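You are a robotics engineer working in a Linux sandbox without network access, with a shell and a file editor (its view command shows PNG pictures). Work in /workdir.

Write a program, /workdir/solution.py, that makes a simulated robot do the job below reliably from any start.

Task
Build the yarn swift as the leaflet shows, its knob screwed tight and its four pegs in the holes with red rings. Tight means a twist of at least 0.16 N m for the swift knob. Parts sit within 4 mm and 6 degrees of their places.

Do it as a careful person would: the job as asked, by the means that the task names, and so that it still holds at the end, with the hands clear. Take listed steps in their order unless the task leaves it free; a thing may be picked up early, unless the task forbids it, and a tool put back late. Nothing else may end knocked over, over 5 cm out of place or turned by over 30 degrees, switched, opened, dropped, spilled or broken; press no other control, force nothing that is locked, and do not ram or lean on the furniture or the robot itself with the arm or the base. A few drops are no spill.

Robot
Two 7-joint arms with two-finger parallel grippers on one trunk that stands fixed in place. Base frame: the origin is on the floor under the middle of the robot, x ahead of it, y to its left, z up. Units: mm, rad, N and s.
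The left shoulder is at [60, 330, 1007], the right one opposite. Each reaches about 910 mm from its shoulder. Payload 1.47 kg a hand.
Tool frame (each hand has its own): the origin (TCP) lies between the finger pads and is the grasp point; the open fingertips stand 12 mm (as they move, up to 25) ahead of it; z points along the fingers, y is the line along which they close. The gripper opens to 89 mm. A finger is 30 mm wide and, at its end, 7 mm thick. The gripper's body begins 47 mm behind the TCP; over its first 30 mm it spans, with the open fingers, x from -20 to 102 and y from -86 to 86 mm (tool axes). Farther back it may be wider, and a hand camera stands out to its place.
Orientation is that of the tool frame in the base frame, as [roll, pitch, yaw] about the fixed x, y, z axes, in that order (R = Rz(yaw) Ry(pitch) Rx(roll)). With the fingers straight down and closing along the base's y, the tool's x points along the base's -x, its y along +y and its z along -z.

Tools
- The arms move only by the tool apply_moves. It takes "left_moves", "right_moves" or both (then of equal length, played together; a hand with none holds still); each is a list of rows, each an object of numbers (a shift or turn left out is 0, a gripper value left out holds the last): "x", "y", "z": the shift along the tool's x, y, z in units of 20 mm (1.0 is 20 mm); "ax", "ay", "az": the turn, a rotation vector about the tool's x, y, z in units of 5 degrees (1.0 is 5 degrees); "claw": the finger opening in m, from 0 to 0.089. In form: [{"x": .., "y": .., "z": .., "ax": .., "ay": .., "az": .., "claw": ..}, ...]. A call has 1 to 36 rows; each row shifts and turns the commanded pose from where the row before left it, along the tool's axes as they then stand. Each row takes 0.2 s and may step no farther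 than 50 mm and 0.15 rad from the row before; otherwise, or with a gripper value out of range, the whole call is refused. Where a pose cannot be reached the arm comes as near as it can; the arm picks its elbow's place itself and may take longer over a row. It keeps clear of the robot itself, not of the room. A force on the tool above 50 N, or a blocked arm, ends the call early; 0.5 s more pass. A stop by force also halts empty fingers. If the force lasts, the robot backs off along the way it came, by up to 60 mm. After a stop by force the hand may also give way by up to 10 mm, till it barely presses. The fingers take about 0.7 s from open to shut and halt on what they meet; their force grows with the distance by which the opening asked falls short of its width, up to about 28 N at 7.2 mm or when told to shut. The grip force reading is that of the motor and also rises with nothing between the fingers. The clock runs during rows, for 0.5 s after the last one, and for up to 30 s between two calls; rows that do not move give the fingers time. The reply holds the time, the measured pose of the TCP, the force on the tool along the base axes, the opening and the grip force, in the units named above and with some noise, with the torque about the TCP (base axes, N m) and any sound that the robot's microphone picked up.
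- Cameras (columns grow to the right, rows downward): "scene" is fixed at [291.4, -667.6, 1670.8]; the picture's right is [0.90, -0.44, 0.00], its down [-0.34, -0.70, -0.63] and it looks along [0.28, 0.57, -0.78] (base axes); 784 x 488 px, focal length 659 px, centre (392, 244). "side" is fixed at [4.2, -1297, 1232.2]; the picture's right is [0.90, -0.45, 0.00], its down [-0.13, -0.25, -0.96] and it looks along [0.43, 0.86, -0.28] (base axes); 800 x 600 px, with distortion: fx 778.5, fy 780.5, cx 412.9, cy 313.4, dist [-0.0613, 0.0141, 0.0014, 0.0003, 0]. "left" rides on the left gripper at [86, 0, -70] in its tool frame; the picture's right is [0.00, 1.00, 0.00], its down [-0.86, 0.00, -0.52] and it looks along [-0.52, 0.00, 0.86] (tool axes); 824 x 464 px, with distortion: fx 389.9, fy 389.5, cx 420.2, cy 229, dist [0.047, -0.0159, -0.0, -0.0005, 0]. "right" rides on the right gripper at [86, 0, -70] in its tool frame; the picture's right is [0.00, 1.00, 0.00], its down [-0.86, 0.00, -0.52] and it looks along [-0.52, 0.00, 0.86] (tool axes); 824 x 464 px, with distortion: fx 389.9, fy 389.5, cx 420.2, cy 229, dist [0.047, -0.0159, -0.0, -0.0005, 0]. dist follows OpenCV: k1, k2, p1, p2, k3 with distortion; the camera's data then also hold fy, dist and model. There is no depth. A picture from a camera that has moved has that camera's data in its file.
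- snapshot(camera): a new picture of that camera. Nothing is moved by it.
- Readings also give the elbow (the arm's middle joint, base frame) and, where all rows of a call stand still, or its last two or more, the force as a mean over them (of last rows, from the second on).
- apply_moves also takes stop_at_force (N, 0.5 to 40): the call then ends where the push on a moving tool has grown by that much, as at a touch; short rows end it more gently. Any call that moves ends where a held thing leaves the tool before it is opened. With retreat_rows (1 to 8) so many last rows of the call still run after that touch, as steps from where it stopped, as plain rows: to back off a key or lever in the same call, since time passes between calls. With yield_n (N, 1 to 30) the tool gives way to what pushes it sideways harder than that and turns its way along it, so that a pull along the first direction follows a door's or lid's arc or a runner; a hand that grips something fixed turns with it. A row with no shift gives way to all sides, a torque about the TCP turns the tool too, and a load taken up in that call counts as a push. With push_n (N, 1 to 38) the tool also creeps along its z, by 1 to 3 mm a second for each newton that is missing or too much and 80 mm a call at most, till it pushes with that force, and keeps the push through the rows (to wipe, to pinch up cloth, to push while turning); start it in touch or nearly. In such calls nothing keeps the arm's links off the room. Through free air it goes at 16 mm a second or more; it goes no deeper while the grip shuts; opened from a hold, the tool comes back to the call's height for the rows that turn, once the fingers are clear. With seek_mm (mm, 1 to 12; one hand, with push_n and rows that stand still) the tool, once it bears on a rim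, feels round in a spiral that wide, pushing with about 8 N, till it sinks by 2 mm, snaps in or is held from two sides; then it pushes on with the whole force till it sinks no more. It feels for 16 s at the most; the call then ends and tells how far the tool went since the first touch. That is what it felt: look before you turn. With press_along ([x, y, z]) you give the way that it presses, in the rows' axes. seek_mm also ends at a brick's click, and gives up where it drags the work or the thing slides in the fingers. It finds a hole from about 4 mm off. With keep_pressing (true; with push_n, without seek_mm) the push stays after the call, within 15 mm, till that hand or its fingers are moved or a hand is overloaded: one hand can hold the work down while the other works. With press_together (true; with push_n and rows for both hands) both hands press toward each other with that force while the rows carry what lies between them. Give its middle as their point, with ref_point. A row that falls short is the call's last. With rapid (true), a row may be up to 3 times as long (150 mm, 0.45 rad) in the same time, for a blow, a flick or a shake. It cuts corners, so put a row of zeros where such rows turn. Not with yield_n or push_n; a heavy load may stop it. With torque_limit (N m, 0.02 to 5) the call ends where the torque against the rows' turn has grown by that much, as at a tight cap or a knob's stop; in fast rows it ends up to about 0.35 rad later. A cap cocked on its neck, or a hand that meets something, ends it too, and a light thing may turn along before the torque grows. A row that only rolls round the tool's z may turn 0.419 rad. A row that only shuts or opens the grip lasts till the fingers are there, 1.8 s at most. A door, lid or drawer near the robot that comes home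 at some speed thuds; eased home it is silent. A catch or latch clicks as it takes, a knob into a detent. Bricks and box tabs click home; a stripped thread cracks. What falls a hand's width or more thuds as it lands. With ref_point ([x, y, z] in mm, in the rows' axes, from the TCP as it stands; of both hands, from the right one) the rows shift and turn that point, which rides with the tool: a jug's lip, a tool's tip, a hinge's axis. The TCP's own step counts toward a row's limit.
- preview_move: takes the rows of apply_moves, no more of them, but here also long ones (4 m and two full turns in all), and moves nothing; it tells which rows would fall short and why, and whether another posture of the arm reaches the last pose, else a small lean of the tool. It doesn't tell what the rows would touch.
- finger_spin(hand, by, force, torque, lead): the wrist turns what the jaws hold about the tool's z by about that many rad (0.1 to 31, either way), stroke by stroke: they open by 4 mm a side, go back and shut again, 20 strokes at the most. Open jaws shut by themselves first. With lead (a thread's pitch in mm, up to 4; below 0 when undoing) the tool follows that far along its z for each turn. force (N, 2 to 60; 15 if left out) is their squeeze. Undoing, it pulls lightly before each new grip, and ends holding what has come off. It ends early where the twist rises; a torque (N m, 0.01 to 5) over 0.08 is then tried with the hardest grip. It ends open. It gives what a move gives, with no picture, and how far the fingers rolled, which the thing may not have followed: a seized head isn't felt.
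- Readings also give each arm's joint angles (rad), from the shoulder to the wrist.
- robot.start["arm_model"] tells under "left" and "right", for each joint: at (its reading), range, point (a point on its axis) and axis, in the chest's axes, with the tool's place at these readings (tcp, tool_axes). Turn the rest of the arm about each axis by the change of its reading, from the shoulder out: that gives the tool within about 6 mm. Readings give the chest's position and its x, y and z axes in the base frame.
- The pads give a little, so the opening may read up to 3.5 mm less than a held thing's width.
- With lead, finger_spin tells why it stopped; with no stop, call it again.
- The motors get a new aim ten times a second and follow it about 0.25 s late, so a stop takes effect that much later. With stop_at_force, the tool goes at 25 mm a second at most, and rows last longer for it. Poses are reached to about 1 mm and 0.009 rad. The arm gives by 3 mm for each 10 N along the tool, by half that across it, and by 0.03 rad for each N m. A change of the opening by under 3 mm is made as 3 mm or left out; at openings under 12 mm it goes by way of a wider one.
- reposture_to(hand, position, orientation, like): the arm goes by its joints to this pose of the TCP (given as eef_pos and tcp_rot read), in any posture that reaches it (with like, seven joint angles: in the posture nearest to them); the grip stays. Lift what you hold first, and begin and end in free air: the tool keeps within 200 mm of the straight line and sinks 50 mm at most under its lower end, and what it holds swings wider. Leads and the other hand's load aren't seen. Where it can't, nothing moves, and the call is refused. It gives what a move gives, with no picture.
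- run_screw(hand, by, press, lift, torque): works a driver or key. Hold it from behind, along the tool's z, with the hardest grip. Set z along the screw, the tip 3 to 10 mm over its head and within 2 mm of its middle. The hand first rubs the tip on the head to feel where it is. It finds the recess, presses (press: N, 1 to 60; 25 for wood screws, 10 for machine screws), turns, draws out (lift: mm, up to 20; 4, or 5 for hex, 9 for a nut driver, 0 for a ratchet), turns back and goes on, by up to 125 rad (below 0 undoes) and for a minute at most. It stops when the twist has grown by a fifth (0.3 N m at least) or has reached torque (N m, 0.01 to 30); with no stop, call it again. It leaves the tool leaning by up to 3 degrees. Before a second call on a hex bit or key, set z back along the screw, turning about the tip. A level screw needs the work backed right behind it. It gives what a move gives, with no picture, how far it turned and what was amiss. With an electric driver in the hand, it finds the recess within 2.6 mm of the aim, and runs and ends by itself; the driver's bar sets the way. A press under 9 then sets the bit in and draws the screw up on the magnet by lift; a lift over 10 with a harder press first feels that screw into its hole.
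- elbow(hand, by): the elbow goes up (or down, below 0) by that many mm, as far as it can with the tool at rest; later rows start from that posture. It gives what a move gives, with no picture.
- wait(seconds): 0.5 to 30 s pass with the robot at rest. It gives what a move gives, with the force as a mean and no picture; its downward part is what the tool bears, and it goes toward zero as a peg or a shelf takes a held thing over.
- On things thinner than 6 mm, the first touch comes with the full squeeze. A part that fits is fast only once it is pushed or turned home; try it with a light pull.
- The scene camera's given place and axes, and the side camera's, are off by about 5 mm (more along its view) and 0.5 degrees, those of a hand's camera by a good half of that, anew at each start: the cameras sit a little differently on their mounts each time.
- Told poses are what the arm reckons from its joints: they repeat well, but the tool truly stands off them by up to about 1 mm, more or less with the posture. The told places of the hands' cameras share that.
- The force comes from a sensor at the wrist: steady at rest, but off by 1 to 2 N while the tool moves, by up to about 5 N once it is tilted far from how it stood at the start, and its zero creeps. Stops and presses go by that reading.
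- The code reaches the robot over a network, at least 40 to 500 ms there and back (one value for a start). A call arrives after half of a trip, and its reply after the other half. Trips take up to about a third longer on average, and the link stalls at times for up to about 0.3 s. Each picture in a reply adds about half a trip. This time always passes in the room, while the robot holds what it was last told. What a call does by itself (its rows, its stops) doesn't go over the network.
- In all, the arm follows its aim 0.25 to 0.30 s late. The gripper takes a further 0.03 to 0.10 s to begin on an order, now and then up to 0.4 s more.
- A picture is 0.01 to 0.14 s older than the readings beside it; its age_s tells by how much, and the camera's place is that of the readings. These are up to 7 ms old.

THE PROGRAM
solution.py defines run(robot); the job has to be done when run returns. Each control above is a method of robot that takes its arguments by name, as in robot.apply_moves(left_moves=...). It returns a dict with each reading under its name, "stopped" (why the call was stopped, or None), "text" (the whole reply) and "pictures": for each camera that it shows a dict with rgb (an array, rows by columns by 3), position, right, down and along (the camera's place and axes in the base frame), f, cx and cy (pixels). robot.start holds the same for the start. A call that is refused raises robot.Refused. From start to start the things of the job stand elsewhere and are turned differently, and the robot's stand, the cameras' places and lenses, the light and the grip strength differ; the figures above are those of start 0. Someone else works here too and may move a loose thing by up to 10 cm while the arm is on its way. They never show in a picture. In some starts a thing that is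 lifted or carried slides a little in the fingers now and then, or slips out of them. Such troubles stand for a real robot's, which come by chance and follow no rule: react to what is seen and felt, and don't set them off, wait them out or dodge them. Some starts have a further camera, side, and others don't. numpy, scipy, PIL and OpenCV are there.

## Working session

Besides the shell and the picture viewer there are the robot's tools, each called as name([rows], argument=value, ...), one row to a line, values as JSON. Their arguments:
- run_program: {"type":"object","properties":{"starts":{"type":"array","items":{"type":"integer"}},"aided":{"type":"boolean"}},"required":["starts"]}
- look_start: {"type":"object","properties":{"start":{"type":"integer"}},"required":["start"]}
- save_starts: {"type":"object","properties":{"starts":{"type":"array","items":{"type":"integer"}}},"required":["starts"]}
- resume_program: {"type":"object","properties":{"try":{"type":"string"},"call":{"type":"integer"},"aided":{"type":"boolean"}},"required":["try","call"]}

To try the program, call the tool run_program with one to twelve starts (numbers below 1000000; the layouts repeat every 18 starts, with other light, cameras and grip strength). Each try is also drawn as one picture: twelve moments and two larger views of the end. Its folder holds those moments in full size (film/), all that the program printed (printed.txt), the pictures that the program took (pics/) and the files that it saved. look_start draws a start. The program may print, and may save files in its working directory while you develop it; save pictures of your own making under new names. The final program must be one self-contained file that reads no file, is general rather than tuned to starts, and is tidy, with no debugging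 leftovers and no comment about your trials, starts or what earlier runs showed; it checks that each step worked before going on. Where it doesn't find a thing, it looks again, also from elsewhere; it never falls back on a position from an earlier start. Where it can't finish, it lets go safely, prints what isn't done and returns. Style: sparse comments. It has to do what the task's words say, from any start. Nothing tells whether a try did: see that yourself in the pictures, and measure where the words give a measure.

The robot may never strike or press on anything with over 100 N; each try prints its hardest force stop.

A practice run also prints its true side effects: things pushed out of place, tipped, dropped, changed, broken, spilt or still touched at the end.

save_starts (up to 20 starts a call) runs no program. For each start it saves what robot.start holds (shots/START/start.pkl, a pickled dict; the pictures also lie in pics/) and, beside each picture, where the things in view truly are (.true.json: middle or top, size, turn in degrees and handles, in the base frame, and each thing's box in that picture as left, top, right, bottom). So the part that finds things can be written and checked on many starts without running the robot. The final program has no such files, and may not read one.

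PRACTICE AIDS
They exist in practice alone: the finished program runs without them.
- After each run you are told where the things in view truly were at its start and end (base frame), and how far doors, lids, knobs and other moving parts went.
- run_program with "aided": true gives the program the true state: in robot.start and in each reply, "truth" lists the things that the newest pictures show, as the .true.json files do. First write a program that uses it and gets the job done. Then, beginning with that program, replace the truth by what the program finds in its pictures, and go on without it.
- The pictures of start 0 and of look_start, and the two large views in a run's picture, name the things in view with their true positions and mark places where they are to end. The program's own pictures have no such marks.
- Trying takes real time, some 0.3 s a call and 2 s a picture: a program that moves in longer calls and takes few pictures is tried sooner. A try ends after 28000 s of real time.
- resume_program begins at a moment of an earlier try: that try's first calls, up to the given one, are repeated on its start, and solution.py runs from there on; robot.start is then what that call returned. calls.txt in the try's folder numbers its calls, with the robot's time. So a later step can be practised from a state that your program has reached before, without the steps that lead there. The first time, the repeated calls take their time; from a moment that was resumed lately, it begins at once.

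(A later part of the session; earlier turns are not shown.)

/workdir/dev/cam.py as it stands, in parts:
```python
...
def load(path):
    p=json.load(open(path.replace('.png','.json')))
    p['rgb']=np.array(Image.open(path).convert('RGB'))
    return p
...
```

run_program(starts=[18,19,20,21,22,23,24,25,26], aided=true)

```text
start 18: the program ran to its end; ended at 55 s after 26 calls; force stops 0; side effects: none; picture: runs/012_start18/film.png
truly, at the start (base frame, mm): swift base middle [671.0, -42.0, 758.0], turned -115.0 degrees; bearing ring middle [459.0, -164.0, 728.0], turned 111.0 degrees; lower swift arm middle [602.0, 215.0, 730.0], turned -2.0 degrees; upper swift arm middle [631.0, -356.0, 730.0], turned -7.0 degrees; swift peg middle [649.0, 114.0, 783.0], turned -73.0 degrees; swift peg middle [711.0, 133.0, 783.0], turned -73.0 degrees; swift peg middle [642.0, -233.0, 783.0], turned -72.0 degrees; swift peg middle [703.0, -213.0, 783.0], turned -72.0 degrees; swift knob middle [539.0, -22.0, 729.0], turned 76.0 degrees; peg block middle [680.0, 123.0, 732.0], turned -73.0 degrees; peg block middle [672.0, -223.0, 732.0], turned -72.0 degrees
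truly, at the end (base frame, mm): swift base middle [671.0, -42.0, 758.0], turned -115.0 degrees; bearing ring middle [459.0, -164.0, 728.0], turned 111.0 degrees; lower swift arm middle [602.0, 215.0, 730.0], turned -2.0 degrees; upper swift arm middle [631.0, -356.0, 730.0], turned -7.0 degrees; swift peg middle [649.0, 114.0, 783.0], turned -73.0 degrees; swift peg middle [711.0, 133.0, 783.0], turned -73.0 degrees; swift peg middle [642.0, -233.0, 783.0], turned -72.0 degrees; swift peg middle [703.0, -213.0, 783.0], turned -72.0 degrees; swift knob middle [539.0, -22.0, 729.0], turned 76.0 degrees; braiding stand top middle [530.0, -505.0, 743.0], turned -90.0 degrees; rest block middle [530.0, -505.0, 727.0], turned -90.0 degrees; braiding stand leg middle [680.0, -471.0, 821.0], turned -90.0 degrees; braiding stand leg middle [680.0, -539.0, 821.0], turned -90.0 degrees; large counterweight middle [465.0, -680.0, 726.0], turned -90.0 degrees; braiding stand leg middle [740.0, -471.0, 821.0], turned -90.0 degrees; braiding stand leg middle [740.0, -539.0, 821.0], turned -90.0 degrees

start 19: the program ran to its end; ended at 55 s after 26 calls; force stops 0; side effects: none; picture: runs/012_start19/film.png
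truly, at the start (base frame, mm): swift base middle [543.0, -128.0, 758.0], turned -10.0 degrees; bearing ring middle [343.0, -21.0, 728.0], turned -171.0 degrees; lower swift arm middle [472.0, 112.0, 730.0], turned 2.0 degrees; upper swift arm middle [538.0, -397.0, 730.0], turned -180.0 degrees; swift peg middle [441.0, 13.0, 783.0], turned -74.0 degrees; swift peg middle [502.0, 31.0, 783.0], turned -74.0 degrees; swift peg middle [465.0, -289.0, 783.0], turned -86.0 degrees; swift peg middle [528.0, -285.0, 783.0], turned -86.0 degrees; swift knob middle [361.0, -319.0, 729.0], turned 53.0 degrees; peg block middle [471.0, 22.0, 732.0], turned -74.0 degrees; peg block middle [496.0, -287.0, 732.0], turned -86.0 degrees; braiding stand leg middle [580.0, -571.0, 821.0], turned -90.0 degrees; braiding stand leg middle [640.0, -571.0, 821.0], turned -90.0 degrees; leaflet middle [795.0, -96.0, 853.0], turned -89.0 degrees; braiding stand top middle [430.0, -605.0, 743.0], turned -90.0 degrees; braiding stand leg middle [580.0, -639.0, 821.0], turned -90.0 degrees
truly, at the end (base frame, mm): swift base middle [543.0, -128.0, 758.0], turned -10.0 degrees; bearing ring middle [343.0, -21.0, 728.0], turned -171.0 degrees; lower swift arm middle [472.0, 112.0, 730.0], turned 2.0 degrees; upper swift arm middle [538.0, -397.0, 730.0], turned -180.0 degrees; swift peg middle [441.0, 13.0, 783.0], turned -74.0 degrees; swift peg middle [502.0, 31.0, 783.0], turned -74.0 degrees; swift peg middle [465.0, -289.0, 783.0], turned -86.0 degrees; swift peg middle [528.0, -285.0, 783.0], turned -86.0 degrees; swift knob middle [361.0, -319.0, 729.0], turned 53.0 degrees; braiding stand leg middle [580.0, -571.0, 821.0], turned -90.0 degrees; braiding stand top middle [430.0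, -605.0, 743.0], turned -90.0 degrees; braiding stand leg middle [580.0, -639.0, 821.0], turned -90.0 degrees; braiding stand leg middle [640.0, -571.0, 821.0], turned -90.0 degrees; rest block middle [430.0, -605.0, 727.0], turned -90.0 degrees; braiding stand leg middle [640.0, -639.0, 821.0], turned -90.0 degrees; peg block middle [496.0, -287.0, 732.0], turned -86.0 degrees

start 20: the program ran to its end; ended at 48 s after 26 calls; force stops 0; side effects: none; picture: runs/012_start20/film.png
truly, at the start (base frame, mm): swift base middle [633.0, -35.0, 758.0], turned 91.0 degrees; bearing ring middle [409.0, -25.0, 728.0], turned -122.0 degrees; lower swift arm middle [529.0, 255.0, 730.0], turned 3.0 degrees; upper swift arm middle [630.0, -305.0, 730.0], turned 2.0 degrees; swift peg middle [440.0, 56.0, 783.0], turned -67.0 degrees; swift peg middle [499.0, 82.0, 783.0], turned -67.0 degrees; swift peg middle [566.0, -152.0, 783.0], turned -92.0 degrees; swift peg middle [630.0, -154.0, 783.0], turned -92.0 degrees; swift knob middle [435.0, -146.0, 729.0], turned -111.0 degrees; braiding stand leg middle [630.0, -421.0, 821.0], turned -90.0 degrees; braiding stand leg middle [690.0, -421.0, 821.0], turned -90.0 degrees; peg block middle [598.0, -153.0, 732.0], turned -92.0 degrees; braiding stand leg middle [630.0, -489.0, 821.0], turned -90.0 degrees; peg block middle [470.0, 69.0, 732.0], turned -67.0 degrees; braiding stand leg middle [690.0, -489.0, 821.0], turned -90.0 degrees; leg block middle [660.0, -455.0, 733.0], turned -90.0 degrees
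truly, at the end (base frame, mm): swift base middle [633.0, -35.0, 758.0], turned 91.0 degrees; bearing ring middle [409.0, -25.0, 728.0], turned -122.0 degrees; lower swift arm middle [529.0, 255.0, 730.0], turned 3.0 degrees; upper swift arm middle [630.0, -305.0, 730.0], turned 2.0 degrees; swift peg middle [440.0, 56.0, 783.0], turned -67.0 degrees; swift peg middle [499.0, 82.0, 783.0], turned -67.0 degrees; swift peg middle [566.0, -152.0, 783.0], turned -92.0 degrees; swift peg middle [630.0, -154.0, 783.0], turned -92.0 degrees; swift knob middle [435.0, -146.0, 729.0], turned -111.0 degrees; braiding stand top middle [480.0, -455.0, 743.0], turned -90.0 degrees; braiding stand leg middle [630.0, -489.0, 821.0], turned -90.0 degrees; braiding stand leg middle [630.0, -421.0, 821.0], turned -90.0 degrees; rest block middle [480.0, -455.0, 727.0], turned -90.0 degrees; large counterweight middle [415.0, -630.0, 726.0], turned -90.0 degrees; braiding stand leg middle [690.0, -489.0, 821.0], turned -90.0 degrees; braiding stand leg middle [690.0, -421.0, 821.0], turned -90.0 degrees

start 21: the program ran to its end; ended at 56 s after 26 calls; force stops 0; side effects: none; picture: runs/012_start21/film.png
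truly, at the start (base frame, mm): swift base middle [558.0, -45.0, 758.0], turned 10.0 degrees; bearing ring middle [386.0, -39.0, 728.0], turned -164.0 degrees; lower swift arm middle [526.0, 206.0, 730.0], turned -3.0 degrees; upper swift arm middle [556.0, -350.0, 730.0], turned -3.0 degrees; swift peg middle [636.0, 93.0, 783.0], turned -62.0 degrees; swift peg middle [692.0, 124.0, 783.0], turned -62.0 degrees; swift peg middle [511.0, -197.0, 783.0], turned -71.0 degrees; swift peg middle [571.0, -176.0, 783.0], turned -71.0 degrees; swift knob middle [445.0, 89.0, 729.0], turned 102.0 degrees; peg block middle [541.0, -187.0, 732.0], turned -71.0 degrees; peg block middle [664.0, 108.0, 732.0], turned -62.0 degrees; braiding stand leg middle [630.0, -471.0, 821.0], turned -90.0 degrees; braiding stand top middle [480.0, -505.0, 743.0], turned -90.0 degrees; rest block middle [480.0, -505.0, 727.0], turned -90.0 degrees; braiding stand leg middle [690.0, -471.0, 821.0], turned -90.0 degrees
truly, at the end (base frame, mm): swift base middle [558.0, -45.0, 758.0], turned 10.0 degrees; bearing ring middle [386.0, -39.0, 728.0], turned -164.0 degrees; lower swift arm middle [526.0, 206.0, 730.0], turned -3.0 degrees; upper swift arm middle [556.0, -350.0, 730.0], turned -3.0 degrees; swift peg middle [636.0, 93.0, 783.0], turned -62.0 degrees; swift peg middle [692.0, 124.0, 783.0], turned -62.0 degrees; swift peg middle [511.0, -197.0, 783.0], turned -71.0 degrees; swift peg middle [571.0, -176.0, 783.0], turned -71.0 degrees; swift knob middle [445.0, 89.0, 729.0], turned 102.0 degrees; braiding stand top middle [480.0, -505.0, 743.0], turned -90.0 degrees; braiding stand leg middle [630.0, -471.0, 821.0], turned -90.0 degrees; braiding stand leg middle [630.0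, -539.0, 821.0], turned -90.0 degrees; rest block middle [480.0, -505.0, 727.0], turned -90.0 degrees; braiding stand leg middle [690.0, -471.0, 821.0], turned -90.0 degrees; braiding stand leg middle [690.0, -539.0, 821.0], turned -90.0 degrees; large counterweight middle [415.0, -680.0, 726.0], turned -90.0 degrees

start 22: the program ran to its end; ended at 48 s after 26 calls; force stops 0; side effects: none; picture: runs/012_start22/film.png
truly, at the start (base frame, mm): swift base middle [617.0, -94.0, 758.0], turned 89.0 degrees; bearing ring middle [433.0, -36.0, 728.0], turned -123.0 degrees; lower swift arm middle [584.0, 110.0, 730.0], turned 2.0 degrees; upper swift arm middle [579.0, -340.0, 730.0], turned -1.0 degrees; swift peg middle [554.0, 43.0, 783.0], turned -91.0 degrees; swift peg middle [618.0, 42.0, 783.0], turned -91.0 degrees; swift peg middle [533.0, -274.0, 783.0], turned -79.0 degrees; swift peg middle [596.0, -262.0, 783.0], turned -79.0 degrees; swift knob middle [452.0, -274.0, 729.0], turned 85.0 degrees; peg block middle [564.0, -268.0, 732.0], turned -79.0 degrees; peg block middle [586.0, 43.0, 732.0], turned -91.0 degrees; braiding stand leg middle [680.0, -521.0, 821.0], turned -90.0 degrees; braiding stand top middle [530.0, -555.0, 743.0], turned -90.0 degrees
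truly, at the end (base frame, mm): swift base middle [617.0, -94.0, 758.0], turned 89.0 degrees; bearing ring middle [433.0, -36.0, 728.0], turned -123.0 degrees; lower swift arm middle [584.0, 110.0, 730.0], turned 2.0 degrees; upper swift arm middle [579.0, -340.0, 730.0], turned -1.0 degrees; swift peg middle [554.0, 43.0, 783.0], turned -91.0 degrees; swift peg middle [618.0, 42.0, 783.0], turned -91.0 degrees; swift peg middle [533.0, -274.0, 783.0], turned -79.0 degrees; swift peg middle [596.0, -262.0, 783.0], turned -79.0 degrees; swift knob middle [452.0, -274.0, 729.0], turned 85.0 degrees; braiding stand top middle [530.0, -555.0, 743.0], turned -90.0 degrees; rest block middle [530.0, -555.0, 727.0], turned -90.0 degrees; braiding stand leg middle [680.0, -521.0, 821.0], turned -90.0 degrees; braiding stand leg middle [680.0, -589.0, 821.0], turned -90.0 degrees; braiding stand leg middle [740.0, -521.0, 821.0], turned -90.0 degrees; large counterweight middle [465.0, -730.0, 726.0], turned -90.0 degrees; peg block middle [564.0, -268.0, 732.0], turned -79.0 degrees

start 23: the program ran to its end; ended at 56 s after 26 calls; force stops 0; side effects: none; picture: runs/012_start23/film.png
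truly, at the start (base frame, mm): swift base middle [591.0, -53.0, 758.0], turned 142.0 degrees; bearing ring middle [428.0, 73.0, 728.0], turned -85.0 degrees; lower swift arm middle [568.0, 186.0, 730.0], turned 175.0 degrees; upper swift arm middle [615.0, -317.0, 730.0], turned 5.0 degrees; swift peg middle [551.0, 97.0, 783.0], turned -76.0 degrees; swift peg middle [613.0, 112.0, 783.0], turned -76.0 degrees; swift peg middle [480.0, -203.0, 783.0], turned -107.0 degrees; swift peg middle [541.0, -222.0, 783.0], turned -107.0 degrees; swift knob middle [368.0, -19.0, 729.0], turned 114.0 degrees; peg block middle [511.0, -213.0, 732.0], turned -107.0 degrees; braiding stand leg middle [630.0, -471.0, 821.0], turned -90.0 degrees; braiding stand leg middle [690.0, -471.0, 821.0], turned -90.0 degrees; peg block middle [582.0, 104.0, 732.0], turned -76.0 degrees; braiding stand leg middle [630.0, -539.0, 821.0], turned -90.0 degrees; braiding stand leg middle [690.0, -539.0, 821.0], turned -90.0 degrees; braiding stand top middle [480.0, -505.0, 743.0], turned -90.0 degrees
truly, at the end (base frame, mm): swift base middle [591.0, -53.0, 758.0], turned 142.0 degrees; bearing ring middle [428.0, 73.0, 728.0], turned -85.0 degrees; lower swift arm middle [568.0, 186.0, 730.0], turned 175.0 degrees; upper swift arm middle [615.0, -317.0, 730.0], turned 5.0 degrees; swift peg middle [551.0, 97.0, 783.0], turned -76.0 degrees; swift peg middle [613.0, 112.0, 783.0], turned -76.0 degrees; swift peg middle [480.0, -203.0, 783.0], turned -107.0 degrees; swift peg middle [541.0, -222.0, 783.0], turned -107.0 degrees; swift knob middle [368.0, -19.0, 729.0], turned 114.0 degrees; braiding stand top middle [480.0, -505.0, 743.0], turned -90.0 degrees; braiding stand leg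 middle [630.0, -471.0, 821.0], turned -90.0 degrees; braiding stand leg middle [630.0, -539.0, 821.0], turned -90.0 degrees; rest block middle [480.0, -505.0, 727.0], turned -90.0 degrees; braiding stand leg middle [690.0, -471.0, 821.0], turned -90.0 degrees; braiding stand leg middle [690.0, -539.0, 821.0], turned -90.0 degrees; large counterweight middle [415.0, -680.0, 726.0], turned -90.0 degrees

start 24: the program ran to its end; ended at 47 s after 26 calls; force stops 0; side effects: none; picture: runs/012_start24/film.png
truly, at the start (base frame, mm): swift base middle [472.0, -66.0, 758.0], turned -89.0 degrees; bearing ring middle [610.0, -35.0, 728.0], turned 104.0 degrees; lower swift arm middle [526.0, 219.0, 730.0], turned 179.0 degrees; upper swift arm middle [483.0, -318.0, 730.0], turned -20.0 degrees; swift peg middle [571.0, 130.0, 783.0], turned -126.0 degrees; swift peg middle [623.0, 93.0, 783.0], turned -126.0 degrees; swift peg middle [475.0, -187.0, 783.0], turned -95.0 degrees; swift peg middle [539.0, -192.0, 783.0], turned -95.0 degrees; swift knob middle [603.0, -106.0, 729.0], turned 20.0 degrees; peg block middle [507.0, -190.0, 732.0], turned -95.0 degrees; braiding stand leg middle [580.0, -471.0, 821.0], turned -90.0 degrees; braiding stand leg middle [640.0, -471.0, 821.0], turned -90.0 degrees; braiding stand leg middle [580.0, -539.0, 821.0], turned -90.0 degrees; peg block middle [597.0, 112.0, 732.0], turned -126.0 degrees; braiding stand top middle [430.0, -505.0, 743.0], turned -90.0 degrees; braiding stand leg middle [640.0, -539.0, 821.0], turned -90.0 degrees
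truly, at the end (base frame, mm): swift base middle [472.0, -66.0, 758.0], turned -89.0 degrees; bearing ring middle [610.0, -35.0, 728.0], turned 104.0 degrees; lower swift arm middle [526.0, 219.0, 730.0], turned 179.0 degrees; upper swift arm middle [483.0, -318.0, 730.0], turned -20.0 degrees; swift peg middle [571.0, 130.0, 783.0], turned -126.0 degrees; swift peg middle [623.0, 93.0, 783.0], turned -126.0 degrees; swift peg middle [475.0, -187.0, 783.0], turned -95.0 degrees; swift peg middle [539.0, -192.0, 783.0], turned -95.0 degrees; swift knob middle [603.0, -106.0, 729.0], turned 20.0 degrees; braiding stand leg middle [580.0, -471.0, 821.0], turned -90.0 degrees; braiding stand leg middle [580.0, -539.0, 821.0], turned -90.0 degrees; braiding stand top middle [430.0, -505.0, 743.0], turned -90.0 degrees; rest block middle [430.0, -505.0, 727.0], turned -90.0 degrees; braiding stand leg middle [640.0, -471.0, 821.0], turned -90.0 degrees; braiding stand leg middle [640.0, -539.0, 821.0], turned -90.0 degrees; leg block middle [610.0, -505.0, 733.0], turned -90.0 degrees

start 25: the program ran to its end; ended at 54 s after 26 calls; force stops 0; side effects: none; picture: runs/012_start25/film.png
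truly, at the start (base frame, mm): swift base middle [595.0, -78.0, 758.0], turned 178.0 degrees; bearing ring middle [488.0, 63.0, 728.0], turned 74.0 degrees; lower swift arm middle [554.0, 146.0, 730.0], turned -1.0 degrees; upper swift arm middle [415.0, -145.0, 730.0], turned -96.0 degrees; swift peg middle [591.0, 80.0, 783.0], turned -103.0 degrees; swift peg middle [653.0, 66.0, 783.0], turned -103.0 degrees; swift peg middle [615.0, -263.0, 783.0], turned -84.0 degrees; swift peg middle [679.0, -256.0, 783.0], turned -84.0 degrees; swift knob middle [596.0, -191.0, 729.0], turned 147.0 degrees; peg block middle [647.0, -260.0, 732.0], turned -84.0 degrees; peg block middle [622.0, 73.0, 732.0], turned -103.0 degrees; braiding stand leg middle [630.0, -521.0, 821.0], turned -90.0 degrees
truly, at the end (base frame, mm): swift base middle [595.0, -78.0, 758.0], turned 178.0 degrees; bearing ring middle [488.0, 63.0, 728.0], turned 74.0 degrees; lower swift arm middle [554.0, 146.0, 730.0], turned -1.0 degrees; upper swift arm middle [415.0, -145.0, 730.0], turned -96.0 degrees; swift peg middle [591.0, 80.0, 783.0], turned -103.0 degrees; swift peg middle [653.0, 66.0, 783.0], turned -103.0 degrees; swift peg middle [615.0, -263.0, 783.0], turned -84.0 degrees; swift peg middle [679.0, -256.0, 783.0], turned -84.0 degrees; swift knob middle [596.0, -191.0, 729.0], turned 147.0 degrees; braiding stand top middle [480.0, -555.0, 743.0], turned -90.0 degrees; braiding stand leg middle [630.0, -521.0, 821.0], turned -90.0 degrees; rest block middle [480.0, -555.0, 727.0], turned -90.0 degrees; braiding stand leg middle [630.0, -589.0, 821.0], turned -90.0 degrees; braiding stand leg middle [690.0, -521.0, 821.0], turned -90.0 degrees; large counterweight middle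 [415.0, -730.0, 726.0], turned -90.0 degrees

start 26: the program ran to its end; ended at 55 s after 26 calls; force stops 0; side effects: none; picture: runs/012_start26/film.png
truly, at the start (base frame, mm): swift base middle [427.0, 6.0, 758.0], turned 179.0 degrees; bearing ring middle [453.0, -135.0, 728.0], turned -89.0 degrees; lower swift arm middle [598.0, 152.0, 730.0], turned 0.0 degrees; upper swift arm middle [524.0, -347.0, 730.0], turned 157.0 degrees; swift peg middle [563.0, -66.0, 783.0], turned -58.0 degrees; swift peg middle [617.0, -32.0, 783.0], turned -58.0 degrees; swift peg middle [458.0, -200.0, 783.0], turned -88.0 degrees; swift peg middle [522.0, -198.0, 783.0], turned -88.0 degrees; swift knob middle [639.0, -169.0, 729.0], turned -37.0 degrees; peg block middle [490.0, -199.0, 732.0], turned -88.0 degrees; braiding stand leg middle [630.0, -521.0, 821.0], turned -90.0 degrees; braiding stand top middle [480.0, -555.0, 743.0], turned -90.0 degrees; peg block middle [590.0, -49.0, 732.0], turned -58.0 degrees; rest block middle [480.0, -555.0, 727.0], turned -90.0 degrees; braiding stand leg middle [690.0, -521.0, 821.0], turned -90.0 degrees; braiding stand leg middle [630.0, -589.0, 821.0], turned -90.0 degrees
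truly, at the end (base frame, mm): swift base middle [427.0, 6.0, 758.0], turned 179.0 degrees; bearing ring middle [453.0, -135.0, 728.0], turned -89.0 degrees; lower swift arm middle [598.0, 152.0, 730.0], turned 0.0 degrees; upper swift arm middle [524.0, -347.0, 730.0], turned 157.0 degrees; swift peg middle [563.0, -66.0, 783.0], turned -58.0 degrees; swift peg middle [617.0, -32.0, 783.0], turned -58.0 degrees; swift peg middle [458.0, -200.0, 783.0], turned -88.0 degrees; swift peg middle [522.0, -198.0, 783.0], turned -88.0 degrees; swift knob middle [639.0, -169.0, 729.0], turned -37.0 degrees; braiding stand top middle [480.0, -555.0, 743.0], turned -90.0 degrees; braiding stand leg middle [630.0, -521.0, 821.0], turned -90.0 degrees; rest block middle [480.0, -555.0, 727.0], turned -90.0 degrees; braiding stand leg middle [630.0, -589.0, 821.0], turned -90.0 degrees; braiding stand leg middle [690.0, -521.0, 821.0], turned -90.0 degrees; braiding stand leg middle [690.0, -589.0, 821.0], turned -90.0 degrees; large counterweight middle [415.0, -730.0, 726.0], turned -90.0 degrees
```

```bash
cd /workdir && ls && ls dev runs && cat solution.py && cat dev/cam.py dev/mont.py
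```

```text
dev
pics
runs
shots
solution.py
start0
v
dev:
cam.py
lib0.py
lib1.py
lib2.py
mont.py

runs:
002_start0
003_start0
004_start0
005_start0
006_start0
007_start0
008_start0
009_start0
010_start0
011_start0
012_start18
012_start19
012_start20
012_start21
012_start22
012_start23
012_start24
012_start25
012_start26
import numpy as np, cv2, pickle
from scipy.spatial.transform import Rotation as Rot
np.set_printoptions(suppress=True, linewidth=200)
def facing(heading, tilt=0.0):
    return Rot.from_euler('z', heading, degrees=True).as_matrix() @ np.diag([1., -1., -1.]) @ Rot.from_euler('y', tilt, degrees=True).as_matrix()
def u(a): return np.array([np.cos(np.radians(a)), np.sin(np.radians(a)), 0])
LOG=[]
class H:
    def __init__(s, robot, h):
        s.r = robot; s.h = h; s.last = robot.start; s.cmd = s.pose()
        s.sg = 1 if h=='left' else -1
        p=s.cmd[0]; az=np.degrees(np.arctan2(p[1]-330*s.sg,p[0]-60))
        g=az+s.sg*np.degrees(s.last[h+'_joint angles'][6])
        hd=np.degrees(np.arctan2(s.cmd[1][1,0],s.cmd[1][0,0])); hd+=360*round((g-hd)/360)
        s.at=np.r_[p,hd,0.]
    def pose(s):
        return np.array(s.last[s.h+'_eef_pos'], float), Rot.from_euler('xyz', s.last[s.h+'_tcp_rot']).as_matrix()
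    def go(s, *way, claw=None, step=45., **kw):
        rows=[]; p0,R0=s.cmd
        for w in way:
            w=np.array(w,float); d=w-s.at
            n=int(max(1,np.ceil(np.linalg.norm(d[:3])/step),np.ceil(np.hypot(d[3],d[4])/8)))
            for i in range(1,n+1):
                q=s.at+d*i/n; R=facing(q[3],q[4])
                t=R0.T@(q[:3]-p0)/20; a=Rot.from_matrix(R0.T@R).as_rotvec(degrees=True)/5
                rows.append(dict(x=t[0],y=t[1],z=t[2],ax=a[0],ay=a[1],az=a[2])); p0,R0=q[:3],R
            s.at=w
        if claw is not None: rows[0]['claw']=claw/1000
        for i in range(0,len(rows),36):
            s.last=s.r.apply_moves(**{s.h+'_moves':rows[i:i+36]},**kw)
            if s.last['stopped']: print('STOP',s.last['stopped']); break
        s.cmd=(p0,R0)
        e=s.pose()[0]-p0
        if np.linalg.norm(e)>2:
            print('off',s.h,s.at,e,[l for l in s.last['text'].split('\n') if 'reach' in l or 'short' in l])
    def snap(s, tag=None, cam=None):
        cam=cam or s.h
        r=s.r.snapshot(camera=cam); LOG.append(dict(tag=tag,cam=cam,pic=r['pictures'][cam],r={k:v for k,v in r.items() if k not in('pictures','text')}))
        return r
def run(robot):
    L,R=H(robot,'left'),H(robot,'right')
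    for A in (L,R):
        LOG.append(dict(tag='start',cam=A.h,pic=robot.start['pictures'][A.h],r={k:v for k,v in robot.start.items() if k not in('pictures','text')}))
    for A,y in ((L,330),(R,-430)):
        A.go(np.r_[430,y,1040,A.at[3:]],[430,y,1040,0,0],[540,y-A.sg*60,1020,0,31]); A.snap('outer')
    T={}
    def note(r):
        for t in r['truth']: T[t['name']]=t
    for l in LOG: note(l['r'])
    for A,y,name in ((L,40,'lower swift arm'),(R,-150,'upper swift arm')):
        A.go([480,y,1020,0,20]); note(A.snap('inner'))
        A.go([660,y,1020,0,31]); note(A.snap('far'))
        c=np.array(T[name]['centre'])
        c[0]=min(c[0],600)
        for hd in (-100,0,100):
            az=np.degrees(np.arctan2(c[1]-330*A.sg,c[0]-60))
            A.go([c[0],c[1],950,hd+az,0]); A.snap('cal')
        A.go([400,A.sg*480,1040,0,0])
    pickle.dump(LOG,open('log.pkl','wb'))
import numpy as np, cv2, json, pickle
from PIL import Image
def load(path):
    p=json.load(open(path.replace('.png','.json')))
    p['rgb']=np.array(Image.open(path).convert('RGB'))
    return p
def proj(p,X):
    X=np.asarray(X,float)-np.array(p['position'])
    x=X@np.array(p['right']);y=X@np.array(p['down']);z=X@np.array(p['along'])
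    x=x/z;y=y/z
    d=p.get('dist',[0]*5);r2=x*x+y*y
    k=1+d[0]*r2+d[1]*r2*r2+d[4]*r2**3
    xd=x*k+2*d[2]*x*y+d[3]*(r2+2*x*x);yd=y*k+d[2]*(r2+2*y*y)+2*d[3]*x*y
    return np.stack([xd*p['f']+p['cx'],yd*p.get('fy',p['f'])+p['cy']],-1)
def ortho(p,c,half,res,u=(0,-1,0),v=(-1,0,0)):
    a=np.arange(-half[0],half[0],res);b=np.arange(-half[1],half[1],res)
    X=np.array(c)+a[None,:,None]*np.array(u)+b[:,None,None]*np.array(v)
    uv=proj(p,X).astype(np.float32)
    return cv2.remap(p['rgb'],uv[...,0],uv[...,1],cv2.INTER_CUBIC)
def grid(im,half,res,step=5):
    im=im.copy()
    for k in range(-200,200):
        x=int(round((k*step+half[0])/res));y=int(round((k*step+half[1])/res))
        col=(255,255,0) if k%2==0 else (0,255,255)
        if 0<=x<im.shape[1]: im[::4,x]=col
        if 0<=y<im.shape[0]: im[y,::4]=col
    return im
import sys,glob
from PIL import Image, ImageDraw
def mont(files,out,cols=2,scale=1.0,rot=False):
    ims=[Image.open(f).convert('RGB') for f in files]
    ims=[i.rotate(180) if rot else i for i in ims]
    w=int(max(i.width for i in ims)*scale);h=int(max(i.height for i in ims)*scale)
    W=Image.new('RGB',(w*cols,h*((len(ims)+cols-1)//cols)))
    for k,(i,f) in enumerate(zip(ims,files)):
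        i=i.resize((int(i.width*scale),int(i.height*scale)),Image.BICUBIC)
        ImageDraw.Draw(i).text((4,4),'/'.join(f.split('/')[-3:]),fill=(255,255,0))
        W.paste(i,((k%cols)*w,(k//cols)*h))
    W.save(out)
if __name__=='__main__':
    mont(sys.argv[4:],sys.argv[1],int(sys.argv[2]),float(sys.argv[3]))
```

```bash
cd /workdir && for s in 18 19 20 21 22 23 24 25 26; do echo == $s; head -c 900 runs/012_start$s/printed.txt; done; ls runs/012_start18 runs/012_start18/pics
```

```text
== 18
== 19
== 20
== 21
== 22
== 23
== 24
== 25
== 26
runs/012_start18:
calls.txt
film
film.png
log.pkl
pics
printed.txt
solution.py

runs/012_start18/pics:
000_left.json
000_left.png
000_right.json
000_right.png
000_scene.json
000_scene.png
000_side.json
000_side.png
003_left.json
003_left.png
006_right.json
006_right.png
008_left.json
008_left.png
010_left.json
010_left.png
013_left.json
013_left.png
016_left.json
016_left.png
018_left.json
018_left.png
022_right.json
022_right.png
024_right.json
024_right.png
027_right.json
027_right.png
029_right.json
029_right.png
032_right.json
032_right.png
```

```bash
cd /workdir && python3 dev/mont.py v/a.png 3 0.62 runs/012_start18/pics/00[0]_scene.png runs/012_start18/pics/00[0]_left.png runs/012_start18/pics/000_right.png runs/012_start18/pics/00[3-9]*.png runs/012_start18/pics/0[1-3]*.png; python3 -c "
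import pickle
L=pickle.load(open('runs/012_start18/log.pkl','rb'))
for t in L[4]['r']['truth']: print(t)
print(L[4]['pic'].keys()); print(L[4]['r'].keys())
"; ls start0/pics shots/0/pics; cat runs/012_start18/pics/003_left.json
```

```text
{'name': 'swift base', 'centre': [671.0, -42.0, 758.0], 'size': [144.0, 144.0, 76.0], 'yaw': -115.0, 'tilt': 0, 'foot_top_z': [720.0, 796.0]}
{'name': 'bearing ring', 'centre': [459.0, -164.0, 728.0], 'size': [42.0, 42.0, 16.0], 'yaw': 111.0, 'tilt': 0, 'foot_top_z': [720.0, 736.0]}
{'name': 'lower swift arm', 'centre': [602.0, 215.0, 730.0], 'size': [330.0, 28.0, 20.0], 'yaw': -2.0, 'tilt': 0, 'foot_top_z': [720.0, 740.0]}
{'name': 'upper swift arm', 'centre': [631.0, -356.0, 730.0], 'size': [330.0, 28.0, 20.0], 'yaw': -7.0, 'tilt': 0, 'foot_top_z': [720.0, 740.0]}
{'name': 'swift peg', 'centre': [649.0, 114.0, 783.0], 'size': [19.0, 19.0, 106.0], 'yaw': -73.0, 'tilt': 0, 'foot_top_z': [730.0, 836.0]}
{'name': 'swift peg', 'centre': [711.0, 133.0, 783.0], 'size': [19.0, 19.0, 106.0], 'yaw': -73.0, 'tilt': 0, 'foot_top_z': [730.0, 836.0]}
{'name': 'swift peg', 'centre': [642.0, -233.0, 783.0], 'size': [19.0, 19.0, 106.0], 'yaw': -72.0, 'tilt': 0, 'foot_top_z': [730.0, 836.0]}
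{'name': 'swift peg', 'centre': [703.0, -213.0, 783.0], 'size': [19.0, 19.0, 106.0], 'yaw': -72.0, 'tilt': 0, 'foot_top_z': [730.0, 836.0]}
{'name': 'swift knob', 'centre': [539.0, -22.0, 729.0], 'size': [32.0, 32.0, 18.0], 'yaw': 76.0, 'tilt': 0, 'foot_top_z': [720.0, 738.0]}
{'name': 'braiding stand leg', 'centre': [680.0, -471.0, 821.0], 'size': [19.0, 19.0, 186.0], 'yaw': -90.0, 'tilt': 0, 'foot_top_z': [728.0, 914.0]}
{'name': 'braiding stand leg', 'centre': [680.0, -539.0, 821.0], 'size': [19.0, 19.0, 186.0], 'yaw': -90.0, 'tilt': 0, 'foot_top_z': [728.0, 914.0]}
{'name': 'braiding stand leg', 'centre': [740.0, -471.0, 821.0], 'size': [19.0, 19.0, 186.0], 'yaw': -90.0, 'tilt': 0, 'foot_top_z': [728.0, 914.0]}
{'name': 'braiding stand top', 'centre': [530.0, -505.0, 743.0], 'size': [162.0, 162.0, 18.0], 'yaw': -90.0, 'tilt': 0, 'foot_top_z': [734.0, 752.0]}
{'name': 'rest block', 'centre': [530.0, -505.0, 727.0], 'size': [90.0, 90.0, 14.0], 'yaw': -90.0, 'tilt': 0, 'foot_top_z': [720.0, 734.0]}
{'name': 'braiding stand leg', 'centre': [740.0, -539.0, 821.0], 'size': [19.0, 19.0, 186.0], 'yaw': -90.0, 'tilt': 0, 'foot_top_z': [728.0, 914.0]}
{'name': 'peg block', 'centre': [672.0, -223.0, 732.0], 'size': [50.0, 120.0, 24.0], 'yaw': -72.0, 'tilt': 0, 'foot_top_z': [720.0, 744.0]}
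dict_keys(['position', 'right', 'down', 'along', 'f', 'cx', 'cy', 'fy', 'dist', 'model', 'age_s', 'rgb'])
dict_keys(['stopped', 'taken', 'truth'])
shots/0/pics:
000_left.json
000_left.png
000_left.true.json
000_right.json
000_right.png
000_right.true.json
000_scene.json
000_scene.png
000_scene.true.json
000_side.json
000_side.png
000_side.true.json

start0/pics:
000_left.json
000_left.png
000_right.json
000_right.png
000_scene.json
000_scene.png
000_side.json
000_side.png
{"position": [577.6, 269.7, 1125.0], "right": [0.0032, -1.0, 0.0015], "down": [-1.0, -0.0032, 0.0018], "along": [-0.0018, -0.0015, -1.0], "f": 389.9, "cx": 420.2, "cy": 229.0, "fy": 389.5, "dist": [0.047, -0.0159, -0.0, -0.0005, 0], "model": "radial", "age_s": 0.045}
```

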